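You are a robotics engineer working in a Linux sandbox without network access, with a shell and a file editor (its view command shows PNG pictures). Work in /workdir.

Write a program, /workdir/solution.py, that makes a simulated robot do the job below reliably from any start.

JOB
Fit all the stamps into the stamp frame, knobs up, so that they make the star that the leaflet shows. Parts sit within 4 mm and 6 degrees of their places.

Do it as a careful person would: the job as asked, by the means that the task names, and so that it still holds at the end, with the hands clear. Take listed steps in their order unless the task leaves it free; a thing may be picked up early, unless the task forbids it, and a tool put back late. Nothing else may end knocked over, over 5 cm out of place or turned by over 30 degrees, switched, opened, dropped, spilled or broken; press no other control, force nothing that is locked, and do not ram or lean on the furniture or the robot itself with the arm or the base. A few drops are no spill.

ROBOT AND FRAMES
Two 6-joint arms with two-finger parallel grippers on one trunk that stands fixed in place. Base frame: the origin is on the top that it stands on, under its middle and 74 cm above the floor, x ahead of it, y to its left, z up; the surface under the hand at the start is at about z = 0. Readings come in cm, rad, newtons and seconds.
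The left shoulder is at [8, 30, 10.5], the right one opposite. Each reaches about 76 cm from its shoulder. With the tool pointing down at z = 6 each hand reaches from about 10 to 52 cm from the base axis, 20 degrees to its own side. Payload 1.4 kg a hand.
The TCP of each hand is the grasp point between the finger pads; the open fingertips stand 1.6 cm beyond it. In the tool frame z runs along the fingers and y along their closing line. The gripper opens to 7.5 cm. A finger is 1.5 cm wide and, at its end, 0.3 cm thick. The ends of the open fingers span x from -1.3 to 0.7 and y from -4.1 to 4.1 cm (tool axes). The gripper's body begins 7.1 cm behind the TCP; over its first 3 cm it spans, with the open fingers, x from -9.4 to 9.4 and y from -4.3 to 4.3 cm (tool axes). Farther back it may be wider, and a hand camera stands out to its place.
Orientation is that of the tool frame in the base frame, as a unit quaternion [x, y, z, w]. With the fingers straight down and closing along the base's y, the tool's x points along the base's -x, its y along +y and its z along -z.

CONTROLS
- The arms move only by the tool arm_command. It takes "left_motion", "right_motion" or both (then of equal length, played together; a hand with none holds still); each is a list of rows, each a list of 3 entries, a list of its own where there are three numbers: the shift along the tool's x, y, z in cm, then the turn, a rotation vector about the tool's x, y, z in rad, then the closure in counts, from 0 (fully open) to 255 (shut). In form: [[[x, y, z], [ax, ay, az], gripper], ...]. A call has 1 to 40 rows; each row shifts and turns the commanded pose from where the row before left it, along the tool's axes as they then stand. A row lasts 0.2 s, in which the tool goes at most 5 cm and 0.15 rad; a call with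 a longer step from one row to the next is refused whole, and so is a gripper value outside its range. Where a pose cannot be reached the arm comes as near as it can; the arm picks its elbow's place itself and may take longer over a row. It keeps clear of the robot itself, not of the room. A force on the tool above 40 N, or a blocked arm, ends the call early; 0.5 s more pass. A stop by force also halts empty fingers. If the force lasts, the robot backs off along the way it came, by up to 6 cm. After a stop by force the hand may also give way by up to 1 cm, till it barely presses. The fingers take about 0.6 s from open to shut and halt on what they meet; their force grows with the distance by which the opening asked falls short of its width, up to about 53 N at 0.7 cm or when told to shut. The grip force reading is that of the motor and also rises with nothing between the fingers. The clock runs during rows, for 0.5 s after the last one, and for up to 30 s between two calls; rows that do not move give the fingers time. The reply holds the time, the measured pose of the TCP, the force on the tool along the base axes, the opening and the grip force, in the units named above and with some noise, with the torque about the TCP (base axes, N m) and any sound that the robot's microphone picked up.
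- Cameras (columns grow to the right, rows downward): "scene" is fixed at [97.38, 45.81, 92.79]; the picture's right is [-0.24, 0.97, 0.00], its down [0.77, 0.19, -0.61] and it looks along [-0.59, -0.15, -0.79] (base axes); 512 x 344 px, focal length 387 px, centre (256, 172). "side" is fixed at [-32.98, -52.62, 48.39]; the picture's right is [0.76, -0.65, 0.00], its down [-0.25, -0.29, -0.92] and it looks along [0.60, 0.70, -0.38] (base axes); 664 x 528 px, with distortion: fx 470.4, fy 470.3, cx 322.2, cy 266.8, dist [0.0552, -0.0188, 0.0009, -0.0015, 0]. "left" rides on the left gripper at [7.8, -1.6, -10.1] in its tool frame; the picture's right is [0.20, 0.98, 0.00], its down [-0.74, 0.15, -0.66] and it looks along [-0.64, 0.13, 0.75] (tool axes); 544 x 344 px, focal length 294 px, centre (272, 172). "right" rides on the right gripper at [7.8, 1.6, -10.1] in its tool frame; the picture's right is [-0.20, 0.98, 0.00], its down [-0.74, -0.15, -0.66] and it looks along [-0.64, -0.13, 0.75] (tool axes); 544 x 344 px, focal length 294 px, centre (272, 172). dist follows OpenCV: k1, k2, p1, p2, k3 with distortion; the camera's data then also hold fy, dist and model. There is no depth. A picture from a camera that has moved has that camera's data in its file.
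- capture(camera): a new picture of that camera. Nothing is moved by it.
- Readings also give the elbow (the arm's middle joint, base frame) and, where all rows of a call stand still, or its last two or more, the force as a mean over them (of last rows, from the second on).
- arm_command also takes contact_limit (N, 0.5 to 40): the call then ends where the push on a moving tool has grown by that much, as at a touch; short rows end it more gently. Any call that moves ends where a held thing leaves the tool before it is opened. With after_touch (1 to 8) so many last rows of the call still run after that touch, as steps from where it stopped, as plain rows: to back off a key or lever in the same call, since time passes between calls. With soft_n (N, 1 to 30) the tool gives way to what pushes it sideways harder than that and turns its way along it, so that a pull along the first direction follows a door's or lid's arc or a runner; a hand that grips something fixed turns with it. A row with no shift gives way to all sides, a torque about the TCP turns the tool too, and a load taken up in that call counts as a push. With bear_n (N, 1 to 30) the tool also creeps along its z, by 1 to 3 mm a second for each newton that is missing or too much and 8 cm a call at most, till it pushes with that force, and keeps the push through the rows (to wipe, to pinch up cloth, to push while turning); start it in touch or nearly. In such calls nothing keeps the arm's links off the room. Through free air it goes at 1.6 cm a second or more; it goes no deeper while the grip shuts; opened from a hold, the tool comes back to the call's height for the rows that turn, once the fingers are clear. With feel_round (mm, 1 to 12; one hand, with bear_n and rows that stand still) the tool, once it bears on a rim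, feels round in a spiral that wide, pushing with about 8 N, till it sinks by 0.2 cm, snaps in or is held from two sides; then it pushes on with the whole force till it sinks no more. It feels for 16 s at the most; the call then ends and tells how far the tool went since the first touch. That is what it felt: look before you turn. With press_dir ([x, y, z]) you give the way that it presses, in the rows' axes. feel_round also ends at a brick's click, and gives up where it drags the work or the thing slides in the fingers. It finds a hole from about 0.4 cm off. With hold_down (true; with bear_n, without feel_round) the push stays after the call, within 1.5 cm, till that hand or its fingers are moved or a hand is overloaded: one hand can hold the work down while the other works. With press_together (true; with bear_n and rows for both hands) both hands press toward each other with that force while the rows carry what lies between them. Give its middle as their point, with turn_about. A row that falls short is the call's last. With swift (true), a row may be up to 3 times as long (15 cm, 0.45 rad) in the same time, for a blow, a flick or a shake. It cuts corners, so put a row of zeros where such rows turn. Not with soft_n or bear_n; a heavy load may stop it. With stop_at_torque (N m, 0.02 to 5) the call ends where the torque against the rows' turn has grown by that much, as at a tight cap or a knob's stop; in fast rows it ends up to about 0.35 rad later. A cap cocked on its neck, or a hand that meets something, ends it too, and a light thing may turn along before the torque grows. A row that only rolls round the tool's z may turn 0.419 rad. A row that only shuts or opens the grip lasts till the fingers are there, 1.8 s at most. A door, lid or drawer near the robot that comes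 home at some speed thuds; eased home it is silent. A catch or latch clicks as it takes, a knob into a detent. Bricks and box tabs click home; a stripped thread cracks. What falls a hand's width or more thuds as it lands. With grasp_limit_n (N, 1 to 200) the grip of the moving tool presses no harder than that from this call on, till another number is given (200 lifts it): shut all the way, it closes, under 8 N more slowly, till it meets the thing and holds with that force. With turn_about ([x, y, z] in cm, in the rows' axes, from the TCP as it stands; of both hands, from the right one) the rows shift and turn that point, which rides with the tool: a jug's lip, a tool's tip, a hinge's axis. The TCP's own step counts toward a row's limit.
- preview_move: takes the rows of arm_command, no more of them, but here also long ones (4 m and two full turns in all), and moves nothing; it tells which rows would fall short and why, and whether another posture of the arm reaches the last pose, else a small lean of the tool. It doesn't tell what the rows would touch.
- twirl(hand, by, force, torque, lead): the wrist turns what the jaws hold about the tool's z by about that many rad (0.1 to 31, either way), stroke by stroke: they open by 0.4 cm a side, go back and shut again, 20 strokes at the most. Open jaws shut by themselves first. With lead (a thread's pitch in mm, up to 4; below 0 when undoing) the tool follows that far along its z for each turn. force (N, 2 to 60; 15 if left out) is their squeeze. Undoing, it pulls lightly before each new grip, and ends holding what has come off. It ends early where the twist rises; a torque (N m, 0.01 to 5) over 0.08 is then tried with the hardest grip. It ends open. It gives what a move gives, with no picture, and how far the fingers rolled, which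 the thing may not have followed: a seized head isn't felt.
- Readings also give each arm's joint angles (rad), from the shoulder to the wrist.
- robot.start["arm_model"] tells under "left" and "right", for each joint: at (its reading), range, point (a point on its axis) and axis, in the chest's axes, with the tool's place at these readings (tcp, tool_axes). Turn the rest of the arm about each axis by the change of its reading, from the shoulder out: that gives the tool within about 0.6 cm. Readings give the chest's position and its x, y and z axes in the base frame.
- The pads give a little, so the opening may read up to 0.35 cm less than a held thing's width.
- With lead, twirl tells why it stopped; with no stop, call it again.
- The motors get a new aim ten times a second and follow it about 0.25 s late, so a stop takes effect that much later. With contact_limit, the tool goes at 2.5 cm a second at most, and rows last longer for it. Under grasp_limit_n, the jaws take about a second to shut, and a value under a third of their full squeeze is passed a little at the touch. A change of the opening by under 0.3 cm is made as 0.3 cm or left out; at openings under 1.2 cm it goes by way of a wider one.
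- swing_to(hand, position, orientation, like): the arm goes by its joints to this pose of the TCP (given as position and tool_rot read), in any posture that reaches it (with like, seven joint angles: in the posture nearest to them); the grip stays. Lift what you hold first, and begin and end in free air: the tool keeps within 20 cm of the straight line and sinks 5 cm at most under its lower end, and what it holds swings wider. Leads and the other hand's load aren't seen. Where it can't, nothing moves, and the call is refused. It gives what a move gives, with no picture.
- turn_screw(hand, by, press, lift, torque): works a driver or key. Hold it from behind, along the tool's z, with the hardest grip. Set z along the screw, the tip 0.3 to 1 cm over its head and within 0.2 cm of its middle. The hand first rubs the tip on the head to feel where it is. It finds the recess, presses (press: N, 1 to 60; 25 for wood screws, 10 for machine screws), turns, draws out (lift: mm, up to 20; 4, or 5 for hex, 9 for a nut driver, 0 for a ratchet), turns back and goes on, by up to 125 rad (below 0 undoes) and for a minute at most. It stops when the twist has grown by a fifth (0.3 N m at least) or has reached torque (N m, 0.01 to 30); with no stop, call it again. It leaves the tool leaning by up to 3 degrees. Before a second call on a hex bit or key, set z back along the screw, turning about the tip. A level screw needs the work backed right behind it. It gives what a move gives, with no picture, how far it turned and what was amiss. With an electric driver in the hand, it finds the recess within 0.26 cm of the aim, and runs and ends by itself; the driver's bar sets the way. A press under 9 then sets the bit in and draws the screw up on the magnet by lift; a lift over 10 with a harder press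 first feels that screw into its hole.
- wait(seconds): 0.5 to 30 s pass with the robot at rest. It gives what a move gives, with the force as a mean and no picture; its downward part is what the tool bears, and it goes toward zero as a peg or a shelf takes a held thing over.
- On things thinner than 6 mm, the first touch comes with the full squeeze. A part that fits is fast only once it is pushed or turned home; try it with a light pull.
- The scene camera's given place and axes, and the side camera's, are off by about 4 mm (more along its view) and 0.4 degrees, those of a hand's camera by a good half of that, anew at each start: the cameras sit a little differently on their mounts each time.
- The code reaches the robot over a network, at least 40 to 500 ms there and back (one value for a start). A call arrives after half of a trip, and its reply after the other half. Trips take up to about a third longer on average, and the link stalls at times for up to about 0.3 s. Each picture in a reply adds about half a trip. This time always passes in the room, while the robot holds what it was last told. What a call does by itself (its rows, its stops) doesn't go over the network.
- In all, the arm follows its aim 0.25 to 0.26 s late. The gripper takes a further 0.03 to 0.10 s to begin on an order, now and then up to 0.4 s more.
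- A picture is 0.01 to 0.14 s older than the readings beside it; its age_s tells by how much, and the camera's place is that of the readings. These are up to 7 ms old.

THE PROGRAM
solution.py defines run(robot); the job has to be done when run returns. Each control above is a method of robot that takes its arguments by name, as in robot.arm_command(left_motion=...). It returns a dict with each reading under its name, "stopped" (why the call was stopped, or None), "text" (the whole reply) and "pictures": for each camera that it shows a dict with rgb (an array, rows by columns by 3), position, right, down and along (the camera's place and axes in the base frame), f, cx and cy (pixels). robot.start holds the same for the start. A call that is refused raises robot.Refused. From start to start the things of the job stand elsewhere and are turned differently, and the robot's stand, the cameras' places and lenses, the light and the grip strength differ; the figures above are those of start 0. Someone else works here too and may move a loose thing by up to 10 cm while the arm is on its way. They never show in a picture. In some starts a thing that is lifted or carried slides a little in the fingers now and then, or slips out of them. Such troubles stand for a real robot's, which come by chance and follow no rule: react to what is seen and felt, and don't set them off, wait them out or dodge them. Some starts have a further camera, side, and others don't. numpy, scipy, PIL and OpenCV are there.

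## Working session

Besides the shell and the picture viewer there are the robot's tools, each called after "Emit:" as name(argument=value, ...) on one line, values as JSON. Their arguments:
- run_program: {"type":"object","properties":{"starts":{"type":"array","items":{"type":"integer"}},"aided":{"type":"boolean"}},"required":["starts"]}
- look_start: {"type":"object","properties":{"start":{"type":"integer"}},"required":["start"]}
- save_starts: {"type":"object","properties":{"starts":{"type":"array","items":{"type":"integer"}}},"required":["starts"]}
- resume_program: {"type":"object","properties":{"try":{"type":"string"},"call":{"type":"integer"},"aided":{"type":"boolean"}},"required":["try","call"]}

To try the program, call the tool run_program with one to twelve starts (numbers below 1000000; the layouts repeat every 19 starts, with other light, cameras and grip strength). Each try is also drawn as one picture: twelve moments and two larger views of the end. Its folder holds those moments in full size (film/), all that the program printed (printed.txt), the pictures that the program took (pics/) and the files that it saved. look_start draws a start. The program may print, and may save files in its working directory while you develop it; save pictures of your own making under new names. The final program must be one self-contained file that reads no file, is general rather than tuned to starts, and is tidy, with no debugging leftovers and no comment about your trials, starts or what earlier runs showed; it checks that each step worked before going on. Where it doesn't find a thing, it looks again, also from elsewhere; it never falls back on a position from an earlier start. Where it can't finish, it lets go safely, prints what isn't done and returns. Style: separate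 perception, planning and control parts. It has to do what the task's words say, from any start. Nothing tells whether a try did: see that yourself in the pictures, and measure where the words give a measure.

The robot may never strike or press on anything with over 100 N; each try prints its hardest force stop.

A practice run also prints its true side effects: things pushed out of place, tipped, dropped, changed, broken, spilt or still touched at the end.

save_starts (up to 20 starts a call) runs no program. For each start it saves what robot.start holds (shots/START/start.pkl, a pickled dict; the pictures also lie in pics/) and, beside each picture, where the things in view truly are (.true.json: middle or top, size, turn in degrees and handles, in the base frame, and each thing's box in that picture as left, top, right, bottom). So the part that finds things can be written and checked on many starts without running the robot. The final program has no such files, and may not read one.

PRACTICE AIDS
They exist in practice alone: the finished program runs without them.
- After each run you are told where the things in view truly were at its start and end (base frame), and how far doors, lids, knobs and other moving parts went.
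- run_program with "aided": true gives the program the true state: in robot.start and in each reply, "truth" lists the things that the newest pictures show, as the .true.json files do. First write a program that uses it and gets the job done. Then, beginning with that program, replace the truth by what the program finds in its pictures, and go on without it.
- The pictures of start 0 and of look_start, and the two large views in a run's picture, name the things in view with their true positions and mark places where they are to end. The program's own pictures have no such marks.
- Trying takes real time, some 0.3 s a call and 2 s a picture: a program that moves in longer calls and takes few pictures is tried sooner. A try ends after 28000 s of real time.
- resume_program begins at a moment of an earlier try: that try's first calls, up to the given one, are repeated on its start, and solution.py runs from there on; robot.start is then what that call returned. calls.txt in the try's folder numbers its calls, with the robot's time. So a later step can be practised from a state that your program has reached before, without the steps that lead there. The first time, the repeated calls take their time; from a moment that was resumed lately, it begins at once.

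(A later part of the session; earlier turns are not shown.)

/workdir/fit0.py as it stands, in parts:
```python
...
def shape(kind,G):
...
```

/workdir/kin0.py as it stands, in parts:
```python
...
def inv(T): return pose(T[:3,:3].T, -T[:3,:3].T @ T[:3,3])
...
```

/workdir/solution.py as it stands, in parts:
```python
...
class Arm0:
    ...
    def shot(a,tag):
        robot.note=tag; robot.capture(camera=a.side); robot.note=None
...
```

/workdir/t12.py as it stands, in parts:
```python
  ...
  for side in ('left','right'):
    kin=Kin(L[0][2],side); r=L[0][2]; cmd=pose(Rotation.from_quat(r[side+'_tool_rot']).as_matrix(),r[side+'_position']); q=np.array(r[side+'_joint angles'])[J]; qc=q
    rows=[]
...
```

View /workdir/v/a.png

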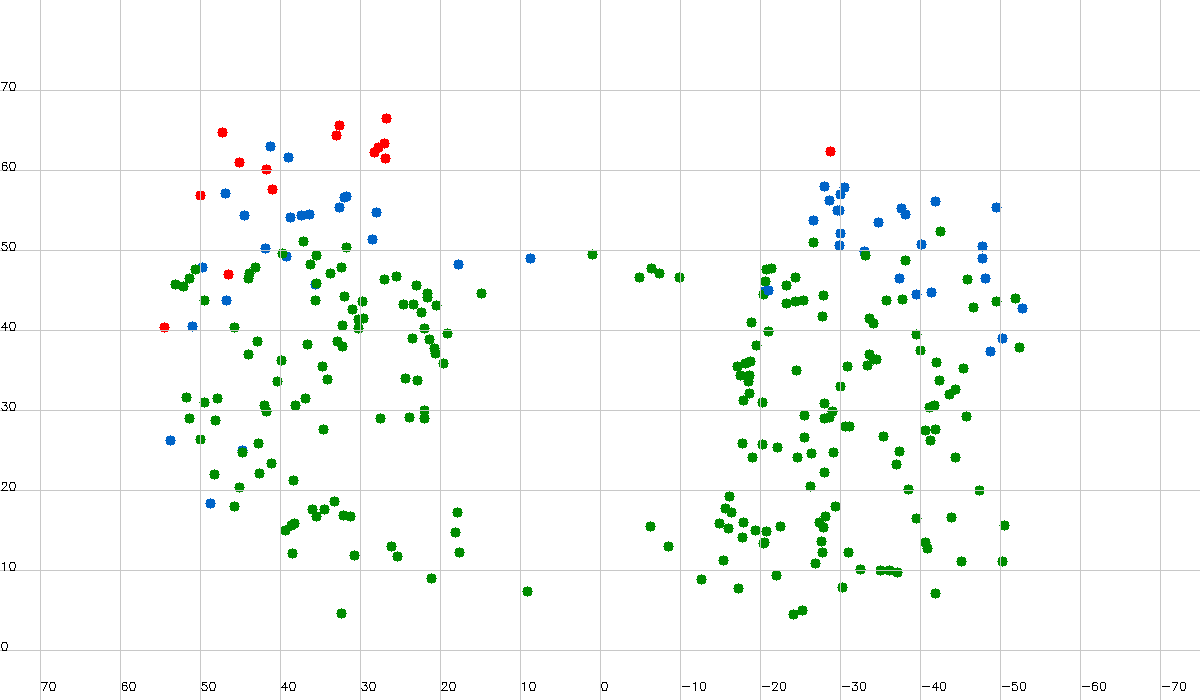

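```bash
mkdir -p /workdir/src; cd /workdir/src
cat > a_geometry.py <<'E'
"""Fits the 17 stamps into the stamp frame so that they make the star of the leaflet.

Perception fits models of the frame, the stamps and the leaflet to the hand cameras' pictures
and calibrates the arms from the same fits. Planning chooses arms, grips and free paths.
Control carries each stamp to its place under the camera's watch and checks the result.
Lengths are in cm, angles in rad, poses are 4 x 4 matrices in the base frame.
"""
import itertools
from dataclasses import dataclass, field

import cv2
import numpy as np
from scipy.spatial.transform import Rotation

# ======================================================================================
# Geometry
# ======================================================================================

X, Y, Z = AXES = np.eye(3)
QUARTER = np.pi / 2


def norm(vectors):
    return np.linalg.norm(vectors, axis=-1)


def unit(vectors):
    return vectors / np.maximum(norm(vectors), 1e-9)[..., None]


def stack(*columns):
    return np.stack(np.broadcast_arrays(*columns), -1).astype(float)


def skew(v):
    return np.array([[0, -v[2], v[1]], [v[2], 0, -v[0]], [-v[1], v[0], 0]])


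def about(axis, angle):
    """Rotation matrices about one axis, for an angle or an array of angles."""
    angle, k = np.asarray(angle, float)[..., None, None], skew(axis)
    return AXES + np.sin(angle) * k + (1 - np.cos(angle)) * (k @ k)


def pose(position=(0, 0, 0), rotation=AXES):
    position = np.asarray(position, float)
    T = np.zeros(np.broadcast_shapes(position.shape[:-1], rotation.shape[:-2]) + (4, 4))
    T[..., :3, :3], T[..., :3, 3], T[..., 3, 3] = rotation, position, 1
    return T


def level_pose(x, y, yaw, z=0.0):
    return pose(stack(x, y, z), about(Z, yaw))


def inverse(T):
    back = np.swapaxes(T[..., :3, :3], -1, -2)
    return pose(-(back @ T[..., :3, 3:])[..., 0], back)


def apply(T, points):
    """Points (n, 3) as placed by a pose or by each of an array of poses."""
    return points @ np.swapaxes(T[..., :3, :3], -1, -2) + T[..., None, :3, 3]


def from_twist(twist):
    return pose(twist[..., :3], Rotation.from_rotvec(twist[..., 3:]).as_matrix())


def to_twist(T):
    return np.concatenate([T[..., :3, 3], Rotation.from_matrix(T[..., :3, :3]).as_rotvec()], -1)


def adjoint(T):
    R = T[:3, :3]
    return np.block([[R, skew(T[:3, 3]) @ R], [0 * R, R]])


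def yaw_of(T):
    return np.arctan2(T[1, 0] - T[0, 1], T[0, 0] + T[1, 1])


def slope_of(T):
    return np.arccos(np.clip(T[2, 2], -1, 1))


def square(side):
    return np.array([[-1, -1], [1, -1], [1, 1], [-1, 1]]) * side / 2


def triangle(height):
    """A right-angled triangle about its centroid, the right angle toward +y."""
    return np.array([[-1, -1 / 3], [1, -1 / 3], [0, 2 / 3]]) * height


def circle(radius, count=10):
    angle = np.arange(count) * 2 * np.pi / count
    return radius * stack(np.cos(angle), np.sin(angle))


def at_height(outline, z):
    return stack(outline[:, 0], outline[:, 1], z)


def prism(outline, bottom, top):
    """A convex solid as 12 planes (outward normal, offset), from a counter-clockwise outline."""
    sides = np.roll(outline, -1, 0) - outline
    normals = unit(stack(sides[:, 1], -sides[:, 0], 0))
    planes = np.vstack([np.c_[normals, (normals[:, :2] * outline).sum(1)],
                        [0, 0, 1, top], [0, 0, -1, -bottom]])
    return np.resize(planes, (12, 4))


def box(x, y, z):
    return prism(np.array([[x[0], y[0]], [x[1], y[0]], [x[1], y[1]], [x[0], y[1]]], float), *z)


def move_solids(T, solids, growth=0.0):
    normals = solids[..., :3] @ T[:3, :3].T
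    return np.concatenate([normals, (solids[..., 3] + normals @ T[:3, 3] + growth)[..., None]], -1)


def distance_to(solids, points):
    """A lower bound of each point's distance from the nearest solid, negative inside one."""
    heights = points @ solids[..., :3].reshape(-1, 3).T - solids[..., 3].ravel()
    return heights.reshape(points.shape[:-1] + solids.shape[:2]).max(-1).min(-1)


def in_sight(eye, points, solids):
    """Which of the points can be seen from the eye past the solids."""
    room = solids[..., 3] - solids[..., :3] @ eye
    rate = np.tensordot(points - eye, solids[..., :3], (1, 2))
    crossing = room / np.where(np.abs(rate) < 1e-9, 1e-9, rate)
    enters = np.where(rate < -1e-9, crossing, 0).max(-1)
    leaves = np.where(rate < -1e-9, 1, crossing).min(-1)
    return ~(enters < np.minimum(leaves, 1)).any(-1)


E
cat > b_things.py <<'E'
# ======================================================================================
# The things of the job
# ======================================================================================

PITCH = 5.08                      # the star is drawn on a grid of 4 x 4 such cells
PLATE, KNOB_TOP, KNOB_RADIUS = 1.22, 3.62, 0.74
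FRAME_OUTER, FRAME_MOUTH, FRAME_INNER = 23.24, 20.72, 20.43
FRAME_FLOOR, FRAME_RIM = 1.25, 2.16
LEAFLET_WIDTH, LEAFLET_HEIGHT, LEAFLET_LEAN = 42.0, 29.7, np.radians(30)
PLAN_MIDDLE, PLAN_SIDE = np.array([14.95, 6.5]), 9.2    # the leaflet's view from above
ORDER = ("blue", "white", "red", "teal", "yellow")      # the leaflet's steps


@dataclass(eq=False)
class Shape:
    """What a thing looks like and what room it takes, in its own frame."""
    name: str
    edges: np.ndarray             # samples (n, 3, 3): point, tangent, the way that it faces
    patches: dict                 # colour -> points on the thing that show it
    solids: np.ndarray
    around: np.ndarray = None     # points beside the thing
    outline: np.ndarray = None    # a stamp's plate
    turns: int = 1                # it looks the same in so many turns about z

    @property
    def radius(self):
        return norm(self.edges[:, 0, :2]).max()

    @property
    def is_stamp(self):
        return self.outline is not None


def edge_samples(corners, step, facing=None, closed=True):
    """Samples along a polygon's sides; without facing, each faces outward."""
    samples = []
    for a, b in zip(corners, np.roll(corners, -1, 0) if closed else corners[1:]):
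        count, along = max(1, round(norm(b - a) / step)), unit(b - a)
        faces = np.cross(along, Z) if facing is None else facing
        samples += [(a + (b - a) * (k + 0.5) / count, along, faces) for k in range(count)]
    return np.array(samples)


def stamp_shape(colour, outline, turns):
    size = norm(outline).max()
    uprights = [(np.r_[corner, z], Z, unit(np.r_[corner, 0]))
                for corner in outline for z in (0.4, 0.8)]
    edges = np.vstack([edge_samples(at_height(outline, PLATE), size / 10, Z),
                       edge_samples(at_height(outline, 0), size / 10), uprights,
                       edge_samples(at_height(circle(0.7), KNOB_TOP), 1, Z)])
    face = np.vstack([edge_samples(at_height(outline * scale, PLATE), size / 4)[:, 0]
                      for scale in (0.82, 0.62)])
    rim = edge_samples(at_height(outline, PLATE / 2), size / 3)
    solids = [prism(outline, 0, PLATE), prism(circle(KNOB_RADIUS + 0.04), PLATE, KNOB_TOP)]
    return Shape(colour, edges, {colour: face}, np.array(solids),
                 rim[:, 0] + 1.1 * rim[:, 2], outline, turns)


def frame_shape():
    outer, inner = FRAME_OUTER / 2, FRAME_INNER / 2
    edges = np.vstack([edge_samples(at_height(square(FRAME_OUTER), FRAME_RIM), 0.7, Z),
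                       edge_samples(at_height(square(FRAME_OUTER), 0), 1.0),
                       edge_samples(at_height(square(FRAME_MOUTH), FRAME_RIM), 1.0, Z),
                       edge_samples(at_height(square(FRAME_INNER)[::-1], FRAME_FLOOR), 1.5)])
    wall = box((inner + 0.15, outer), (-outer, outer), (0, FRAME_RIM))
    solids = [move_solids(level_pose(0, 0, k * QUARTER), wall) for k in range(4)]
    solids.append(prism(square(FRAME_OUTER), 0, FRAME_FLOOR))
    rim = edge_samples(at_height(square(outer + inner), FRAME_RIM), 1.5)[:, 0]
    around = edge_samples(at_height(square(FRAME_OUTER + 4), 1.0), 2.0)[:, 0]
    return Shape("frame", edges, {"wood": rim}, np.array(solids), around, turns=4)


def on_leaflet(points):
    """From cm right of the leaflet's middle and up from its foot into the leaflet's frame."""
    right, up = np.asarray(points, float).T
    return stack(up * np.sin(LEAFLET_LEAN), -right, up * np.cos(LEAFLET_LEAN))


def leaflet_shape():
    half, scale = LEAFLET_WIDTH / 2, PLAN_SIDE / FRAME_OUTER
    front = np.array([-np.cos(LEAFLET_LEAN), 0, np.sin(LEAFLET_LEAN)])
    sketch = np.array([[0.0, 4.63], [7.5, 3.27], [9.36, 9.75], [1.84, 10.95]])
    sketches = [sketch + [-10.2 * k, -0.75 * (k > 0)] for k in range(3)]
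    border = [[-half, 14], [-half, 0], [half, 0], [half, 14]]
    drawings = [square(PLAN_SIDE) + PLAN_MIDDLE] + sketches
    edges = np.vstack([edge_samples(on_leaflet(border), 1.5, front, closed=False)] +
                      [edge_samples(on_leaflet(lines), 1.0, front) for lines in drawings])
    middles = [PLAN_MIDDLE, sketches[0].mean(0) + [0, 0.3], sketches[1].mean(0) + [0, 0.9]]
    patches = {"yellow": on_leaflet(np.vstack([square(1.6) + middle for middle in middles])),
               "blue": on_leaflet(np.vstack([square(1.2) + corner + PLAN_MIDDLE
                                             for corner in square(3 * PITCH * scale)]))}
    top = on_leaflet([[0, LEAFLET_HEIGHT]])[0]
    solid = box((0, top[0] + 2), (-half, half), (0, top[2]))
    solid[-1] = np.r_[front, 0]
    return Shape("leaflet", edges, patches, solid[None])


STAMPS = {"blue": stamp_shape("blue", square(4.99), 4),
          "white": stamp_shape("white", triangle(4.97), 1),
          "red": stamp_shape("red", triangle(3.48), 1),
          "teal": stamp_shape("teal", triangle(3.48), 1),
          "yellow": stamp_shape("yellow", square(10.07), 4)}
FRAME, LEAFLET = frame_shape(), leaflet_shape()


@dataclass(eq=False)
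class Place:
    """A stamp's place, as poses in the frame."""
    colour: str
    nominal: np.ndarray
    target: np.ndarray            # a little toward the rim, which leaves room for later stamps
    entry: np.ndarray             # where the stamp goes down with the most room around it


def star_places(red_on_right=True):
    """The 17 places in the leaflet's order. Right is as seen from the middle toward a wall."""
    def place(colour, side, x, y, yaw, target, entry):
        return Place(colour, *(level_pose(0, 0, side * QUARTER) @
                               level_pose(x * PITCH + dx, y * PITCH + dy, yaw, FRAME_FLOOR)
                               for dx, dy in ((0, 0), target, entry)))

    places = [place("yellow", 0, 0, 0, 0, (0, 0), (0, 0))]
    for side in range(4):
        places.append(place("blue", side, 1.5, 1.5, 0, (0.08, 0.08), (-0.35, -0.35)))
        places.append(place("white", side, 0, 5 / 3, np.pi, (0, 0.08), (0, -0.35)))
        for colour, s in (("red", 1), ("teal", -1)) if red_on_right else (("red", -1), ("teal", 1)):
            places.append(place(colour, side, s * 2 / 3, 4 / 3, np.pi + s * np.pi / 4,
                                (s * 0.06, 0.15), (s * -0.22, -0.55)))
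    return sorted(places, key=lambda p: ORDER.index(p.colour))


E
cat > c_robot.py <<'E'
# ======================================================================================
# The robot's build
# ======================================================================================

SHOULDER, UPPER_ARM, FOREARM, WRIST_LINK, ELBOW_BEND = (2.0, 10.5), 26.4, 25.22, 7.4, 0.24
WRIST = np.array([[-4.44, 0, -16.6]])        # where the last two axes meet, in the tool frame
DOWN = np.diag([-1.0, 1, -1])                # fingers down, camera on the side of the robot
FULL_OPENING = 7.5
# A finger's cross-sections from its tip up: z, x of its back, x of its front, thickness.
FINGER = np.array([[1.6, -0.1, 0.72, 0.16], [1.15, -0.75, 0.74, 0.22], [-1.2, -2.5, 0.75, 0.56],
                   [-5.1, -5.3, 0.8, 2.3], [-6.2, -8.5, 0.9, 2.4]])


def chain(base, q):
    """The tool's pose and a point and the direction of each joint's axis, for joint angles q."""
    heading = about(Z, -q[..., 0])
    out, sideways = heading[..., 0], heading[..., 1]
    pitch = np.cumsum(q[..., 1:4], -1)
    points = [base + 0 * out, base + SHOULDER[0] * out + SHOULDER[1] * Z]
    for length, angle in ((UPPER_ARM, pitch[..., :1]), (FOREARM, pitch[..., 1:2] - ELBOW_BEND),
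                          (WRIST_LINK, pitch[..., 2:])):
        points.append(points[-1] + length * (np.sin(angle) * out + np.cos(angle) * Z))
    wrist = heading @ about(Y, pitch[..., 2] - np.pi)
    tool = wrist @ about(X, q[..., 4] - QUARTER) @ about(Z, q[..., 5]) @ DOWN
    axes = [0 * out - Z, sideways, sideways, sideways, wrist[..., 0], -tool[..., 2]]
    return (pose(points[-1] - tool @ WRIST[0], tool),
            np.stack(points + points[-1:], -2), np.stack(axes, -2))


def joints_of(base, tool):
    """The joint angles that put the tool at this pose; beyond reach the arm is stretched."""
    wrist = apply(tool, WRIST)[..., 0, :] - base
    azimuth = np.arctan2(wrist[..., 1], wrist[..., 0])
    M = about(Z, -azimuth) @ tool[..., :3, :3] @ DOWN
    pitch = np.pi + np.arctan2(M[..., 0, 2], M[..., 2, 2])
    out = norm(wrist[..., :2]) - WRIST_LINK * np.sin(pitch) - SHOULDER[0]
    up = wrist[..., 2] - WRIST_LINK * np.cos(pitch) - SHOULDER[1]
    bend = np.arccos(np.clip((out ** 2 + up ** 2 - UPPER_ARM ** 2 - FOREARM ** 2)
                             / (2 * UPPER_ARM * FOREARM), -1, 1))
    shoulder = np.arctan2(out, up) - np.arctan2(FOREARM * np.sin(bend),
                                                UPPER_ARM + FOREARM * np.cos(bend))
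    return stack(-azimuth, shoulder, bend + ELBOW_BEND, pitch - shoulder - bend - ELBOW_BEND,
                 QUARTER - np.arcsin(np.clip(M[..., 1, 2], -1, 1)),
                 np.arctan2(M[..., 1, 0], M[..., 1, 1]))


def tool_pose(position, heading, tilt=0.0):
    """Fingers down and closing level, then tilted so that they point along the heading."""
    return pose(position, about(Z, heading) @ about(Y, -tilt) @ DOWN)


def read_pose(reply, side):
    return pose(reply[side + "_position"],
                Rotation.from_quat(reply[side + "_tool_rot"]).as_matrix())


def finger_corners(opening, sign):
    """Corners (section, corner, 3) of one finger: inner back, inner front, outer front and back."""
    z, back, front, thickness = FINGER.T
    inner, outer = sign * opening / 2, sign * (opening / 2 + thickness)
    return np.stack([stack(back, inner, z), stack(front, inner, z),
                     stack(front, outer, z), stack(back, outer, z)], 1)


def fingers_shape(opening):
    """The fingers' outline as the hand's camera sees it."""
    edges = []
    for sign in (1, -1):
        corners = finger_corners(opening, sign)
        line = np.vstack([corners[2::-1, 0], corners[:4, 2]])
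        edges.append(edge_samples(line, 0.25, X, closed=False))
    return Shape("fingers", np.vstack(edges), {}, np.zeros((0, 12, 4)))


def hand_hulls(opening):
    """Convex point sets, in the tool frame, that cover what the hand hides from its camera."""
    hulls = [np.array(list(itertools.product((-9, 0.9), (-5.5, 5.5), (-6.6, -9))))]
    for sign in (1, -1):
        corners = finger_corners(opening, sign)
        hulls += [corners[k:k + 2].reshape(-1, 3) for k in range(len(corners) - 1)]
    return hulls + [np.array(list(itertools.product(
        (-8.5, 0.9), (opening / 2 - 3.6, opening / 2 + 2.4), (-6.0, -8))))]


E
cat > d_pictures.py <<'E'
# ======================================================================================
# Perception: pictures and the fitting of shapes to them
# ======================================================================================

DIRECTIONS = 12                   # edges are sorted into so many directions
# Hue (degrees in the plane of log R/G and log B/G), its spread, and the least saturation.
HUES = {"blue": (122, 30, 0.2), "teal": (183, 25, 0.3), "red": (-2, 17, 0.3),
        "yellow": (-82, 15, 0.4), "wood": (-42, 20, 0.38)}


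def ramp(values, low, high):
    return np.clip((values - low) / (high - low), 0, 1)


def camera_pose(shot):
    axes = np.array([shot["right"], shot["down"], shot["along"]]).T
    return pose(shot["position"], Rotation.from_matrix(axes).as_matrix())


class Picture:
    """One picture of a hand's camera, with the maps that the fitting reads."""

    def __init__(self, shot):
        rgb = cv2.GaussianBlur(shot["rgb"].astype(np.float32), (0, 0), 0.6)
        self.focal, self.centre = shot["f"], np.array([shot["cx"], shot["cy"]]) - 0.5
        self.size = np.array(rgb.shape[1::-1])
        self.lab = cv2.cvtColor(rgb / 255, cv2.COLOR_RGB2Lab)
        self.colours = self.colour_maps(rgb)
        self.noise, self.texture, self.edge_distance = self.edge_maps()
        self.uncover()

    @staticmethod
    def colour_maps(rgb):
        level = np.log(rgb + 12)
        a, b = level[..., 0] - level[..., 1], level[..., 2] - level[..., 1]
        hue, saturation = np.degrees(np.arctan2(b, a)), np.hypot(a, b)
        maps = {name: ramp(np.abs((hue - middle + 180) % 360 - 180), 1.4 * spread, 0.7 * spread)
                * ramp(saturation, 0.7 * least, 1.3 * least)
                for name, (middle, spread, least) in HUES.items()}
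        maps["white"] = ramp(saturation, 0.4, 0.2) * ramp(rgb.max(2), 45, 80)
        return maps

    def edge_maps(self):
        """The grain, how busy each spot is, and the distance to an edge of each direction."""
        gx, gy = cv2.Sobel(self.lab, -1, 1, 0) / 8, cv2.Sobel(self.lab, -1, 0, 1) / 8
        xx, yy, xy = (cv2.GaussianBlur(np.einsum("ijk,ijk->ij", a, b), (0, 0), 0.7)
                      for a, b in ((gx, gx), (gy, gy), (gx, gy)))
        angle, strength = np.arctan2(2 * xy, xx - yy) / 2, np.sqrt(np.hypot(xx - yy, 2 * xy))
        noise = max(0.35, float(np.median(strength)))
        v, u = np.indices(strength.shape, np.float32)
        dx, dy = np.cos(angle), np.sin(angle)
        crest = strength > 3 * noise
        for s in (1, -1):
            crest &= strength >= cv2.remap(strength, u + s * dx, v + s * dy, cv2.INTER_LINEAR)
        bins = np.where(crest, np.floor(angle / np.pi * DIRECTIONS) % DIRECTIONS, -1)
        distance = [cv2.distanceTransform(((bins != k) & (bins != (k - 1) % DIRECTIONS))
                                          .astype(np.uint8), cv2.DIST_L2, 3)
                    for k in range(DIRECTIONS)]
        return noise, cv2.blur(crest.astype(np.float32), (21, 21)), np.array(distance)

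    def uncover(self):
        self.clear = np.zeros(self.size[::-1], np.uint8)
        self.clear[3:-3, 3:-3] = 1

    def cover(self, hulls):
        """Rules out the pixels behind these convex point sets, given in the camera's frame."""
        for hull in hulls:
            outline = cv2.convexHull(np.round(self.pixels(hull)).astype(np.int32))
            cv2.fillConvexPoly(self.clear, outline, 0)
            cv2.polylines(self.clear, [outline], True, 0, 9)

    def pixels(self, points):
        return self.centre + self.focal * points[..., :2] / np.maximum(points[..., 2:], 0.05)

    def cells(self, points):
        """Array indices of the pixels that show these points of the camera's frame."""
        uv = np.clip(self.pixels(points) + 0.5, 0, self.size - 1).astype(int)
        return uv[..., 1], uv[..., 0]

    def shows(self, points):
        return self.clear[self.cells(points)] > 0

    def share(self, colour, points, unseen=0.0):
        """How much of the points (..., n, 3) shows the colour."""
        cells = self.cells(points)
        return np.where(self.clear[cells], self.colours[colour][cells], unseen).mean(-1)

    def nearest_edges(self, pixels, normals, spread):
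        """Along each normal: how far off the likeliest edge lies, and how clear it is (0 to 1)."""
        steps = np.arange(-7, 7.1, 0.5)
        line = pixels[:, None] + steps[:, None] * normals[:, None]
        aside = normals[:, None, ::-1] * [1.5, -1.5]
        profile = sum(cv2.remap(self.lab, (line + k * aside).astype(np.float32), None,
                                cv2.INTER_CUBIC, borderMode=cv2.BORDER_REPLICATE)
                      for k in (-1, 0, 1)) / 3
        slope = norm(profile[:, 2:] - profile[:, :-2])
        before, here, after = slope[:, :-2], slope[:, 1:-1], slope[:, 2:]
        offset = steps[2:-2] + (before - after) / np.minimum(before - 2 * here + after, -1e-6) / 4
        peak = (here >= before) & (here >= after)
        merit = peak * here / (here + 10 * self.noise) * np.exp(-(steps[2:-2] / spread) ** 2 / 2)
        best = np.arange(len(pixels)), merit.argmax(1)
        clarity = here[best] ** 2 / (here[best] ** 2 + (3 * self.noise) ** 2)
        return np.where(peak[best], offset[best], 0), clarity * peak[best]


@dataclass
class Fit:
    """A shape fitted to a picture, as a twist in its own frame from where it was expected."""
    twist: np.ndarray
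    information: np.ndarray       # what the edges alone say about the twist
    pull: np.ndarray              # that information times the twist that they ask for
    seen: float                   # the share of its outline that is in view
    matched: float                # the share of that which lies on edges of the picture
    colour: float                 # the share of its patches in view that have their colour
    surprise: float               # how far the twist is from the expected, in deviations


def facing_edges(shape, eye):
    """The edge samples that face an eye given in the shape's frame, a knob's outline included."""
    edges = shape.edges[((eye - shape.edges[:, 0]) * shape.edges[:, 2]).sum(1) > 0]
    if shape.is_stamp and norm(eye[:2]) > 0.3 * eye[2]:
        aside = (KNOB_RADIUS - 0.01) * unit(np.cross(eye, Z))
        edges = np.vstack([edges, [(s * aside + z * Z, Z, eye)
                                   for s in (1, -1) for z in (2.4, 2.8, 3.2)]])
    return edges


def likeness(picture, shape, edges, poses, tolerance):
    """How well the shape at each pose (in the camera's frame) agrees with the picture."""
    rotations = np.swapaxes(poses[:, :3, :3], 1, 2)
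    points, tangents = apply(poses, edges[:, 0]), edges[:, 1] @ rotations
    along = tangents[..., :2] * points[..., 2:] - points[..., :2] * tangents[..., 2:]
    bins = np.round(np.arctan2(along[..., 0], -along[..., 1]) / np.pi * DIRECTIONS).astype(int)
    cells = picture.cells(points)
    reach = 1.5 + tolerance * picture.focal / np.maximum(points[..., 2], 1)
    near = np.maximum(0, 1 - picture.edge_distance[(bins % DIRECTIONS, *cells)] / reach)
    facing = ((edges[:, 2] @ rotations) * points).sum(-1) < 0
    score = (np.where(picture.clear[cells], near, 0.35) * facing).sum(1) / (facing.sum(1) + 1e-9)
    for colour, patch in shape.patches.items():
        score += 0.6 * picture.share(colour, apply(poses, patch), 0.4) / len(shape.patches)
        if shape.around is not None:
            score -= 0.3 * picture.share(colour, apply(poses, shape.around), 0.3)
    return score


def edge_rates(picture, placed, edges):
    """Pixels and normals of the edge samples, and how a twist of the shape moves them across."""
    points, tangents = apply(placed, edges[:, 0]), edges[:, 1] @ placed[:3, :3].T
    along = unit(tangents[:, :2] * points[:, 2:] - points[:, :2] * tangents[:, 2:])
    normals = along[:, ::-1] * [1, -1]
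    across = np.c_[normals, -(normals * points[:, :2]).sum(1) / points[:, 2]]
    across = (across * picture.focal / points[:, 2:]) @ placed[:3, :3]
    return picture.pixels(points), normals, np.c_[across, np.cross(edges[:, 0], across)]


def rough_twist(picture, shape, edges, expected, covariance, doubt):
    """Samples the expected pose's uncertainty and narrows down on what the picture shows."""
    random = np.random.default_rng(0)
    mean, spread, prior = np.zeros(6), 1.5 * covariance, np.linalg.inv(covariance)
    edges = edges[::max(1, len(edges) // 45)]
    for tolerance in np.geomspace(max(doubt, 0.2), 0.12, 5):
        twists = mean + random.standard_normal((300, 6)) @ np.linalg.cholesky(spread).T
        twists[0] = mean
        score = likeness(picture, shape, edges, expected @ from_twist(twists), tolerance)
        best = twists[np.argsort(0.002 * ((twists @ prior) * twists).sum(1) - score)[:20]]
        mean, spread = best[:10].mean(0), np.cov(best.T) + 0.1 * spread
    return mean


def fit_shape(picture, shape, expected, covariance, blockers, search=True):
    """Fits a shape expected at a pose in the camera's frame; None if too little of it shows."""
    def in_view(placed, points, own):
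        points = apply(placed, points)
        shown = picture.shows(points)
        solids = np.vstack([blockers, move_solids(placed, shape.solids, -own)])
        shown[shown] = in_sight(np.zeros(3), points[shown], solids)
        return shown

    def view(twist):
        placed = expected @ from_twist(twist)
        edges = facing_edges(shape, inverse(placed)[:3, 3])
        return placed, edges[in_view(placed, edges[:, 0], 0.09)], len(edges)

    twist, prior = np.zeros(6), np.linalg.inv(covariance)
    placed, edges, total = view(twist)
    if len(edges) < 12:
        return None
    rates = edge_rates(picture, placed, edges)[2]
    doubt = np.sqrt(((rates @ covariance) * rates).sum(1).mean())
    if search and doubt > 2:
        depth = apply(placed, edges[:, 0])[:, 2].mean()
        twist = rough_twist(picture, shape, edges, expected, covariance,
                            doubt * depth / picture.focal)
    for step, spread in enumerate(np.minimum([2.5, 2.5, 2, 1.5, 1.2], 1 + doubt)):
        if step % 2 == 0:
            placed, edges, total = view(twist)
            if len(edges) < 12:
                return None
        pixels, normals, rates = edge_rates(picture, expected @ from_twist(twist), edges)
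        offsets, clarity = picture.nearest_edges(pixels, normals, spread)
        wanted = offsets + rates @ twist
        for _ in range(3):
            misses = wanted - rates @ twist
            weights = clarity / (1 + (misses / (0.6 * spread)) ** 2)
            information, pull = rates.T @ (rates * weights[:, None]), rates.T @ (weights * wanted)
            twist = np.linalg.solve(information + prior, pull)
    placed = expected @ from_twist(twist)
    shades = [picture.colours[colour][picture.cells(apply(placed, patch))][in_view(placed, patch, 0.2)]
              for colour, patch in shape.patches.items()]
    shades = np.concatenate(shades + [[0.5]])
    return Fit(twist, information, pull, len(edges) / total,
               float(np.mean(ramp(clarity, 0.2, 0.6) * ramp(np.abs(misses), 1.8, 0.9))),
               float(shades.mean()), float(np.sqrt(twist @ prior @ twist)))


def likely_poses(picture, camera, shape, spots, yaws, tolerance, count):
    """The best few level poses of a shape among spots and yaws, no two of them close together."""
    if not len(spots):
        return []
    edges, to_camera = shape.edges[::max(1, len(shape.edges) // 45)], inverse(camera)
    scores = np.array([likeness(picture, shape, edges, to_camera @ pose(spots, about(Z, yaw)),
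                                tolerance) for yaw in yaws])
    found = []
    while len(found) < count and scores.max() > 0.7:
        k, spot = np.unravel_index(scores.argmax(), scores.shape)
        found.append(pose(spots[spot], about(Z, yaws[k])))
        alike = np.cos(shape.turns * (yaws - yaws[k])) > 0.8
        scores[np.ix_(alike, norm(spots - spots[spot]) < 3)] = 0
    return found


E
```

```text
(no output)
```

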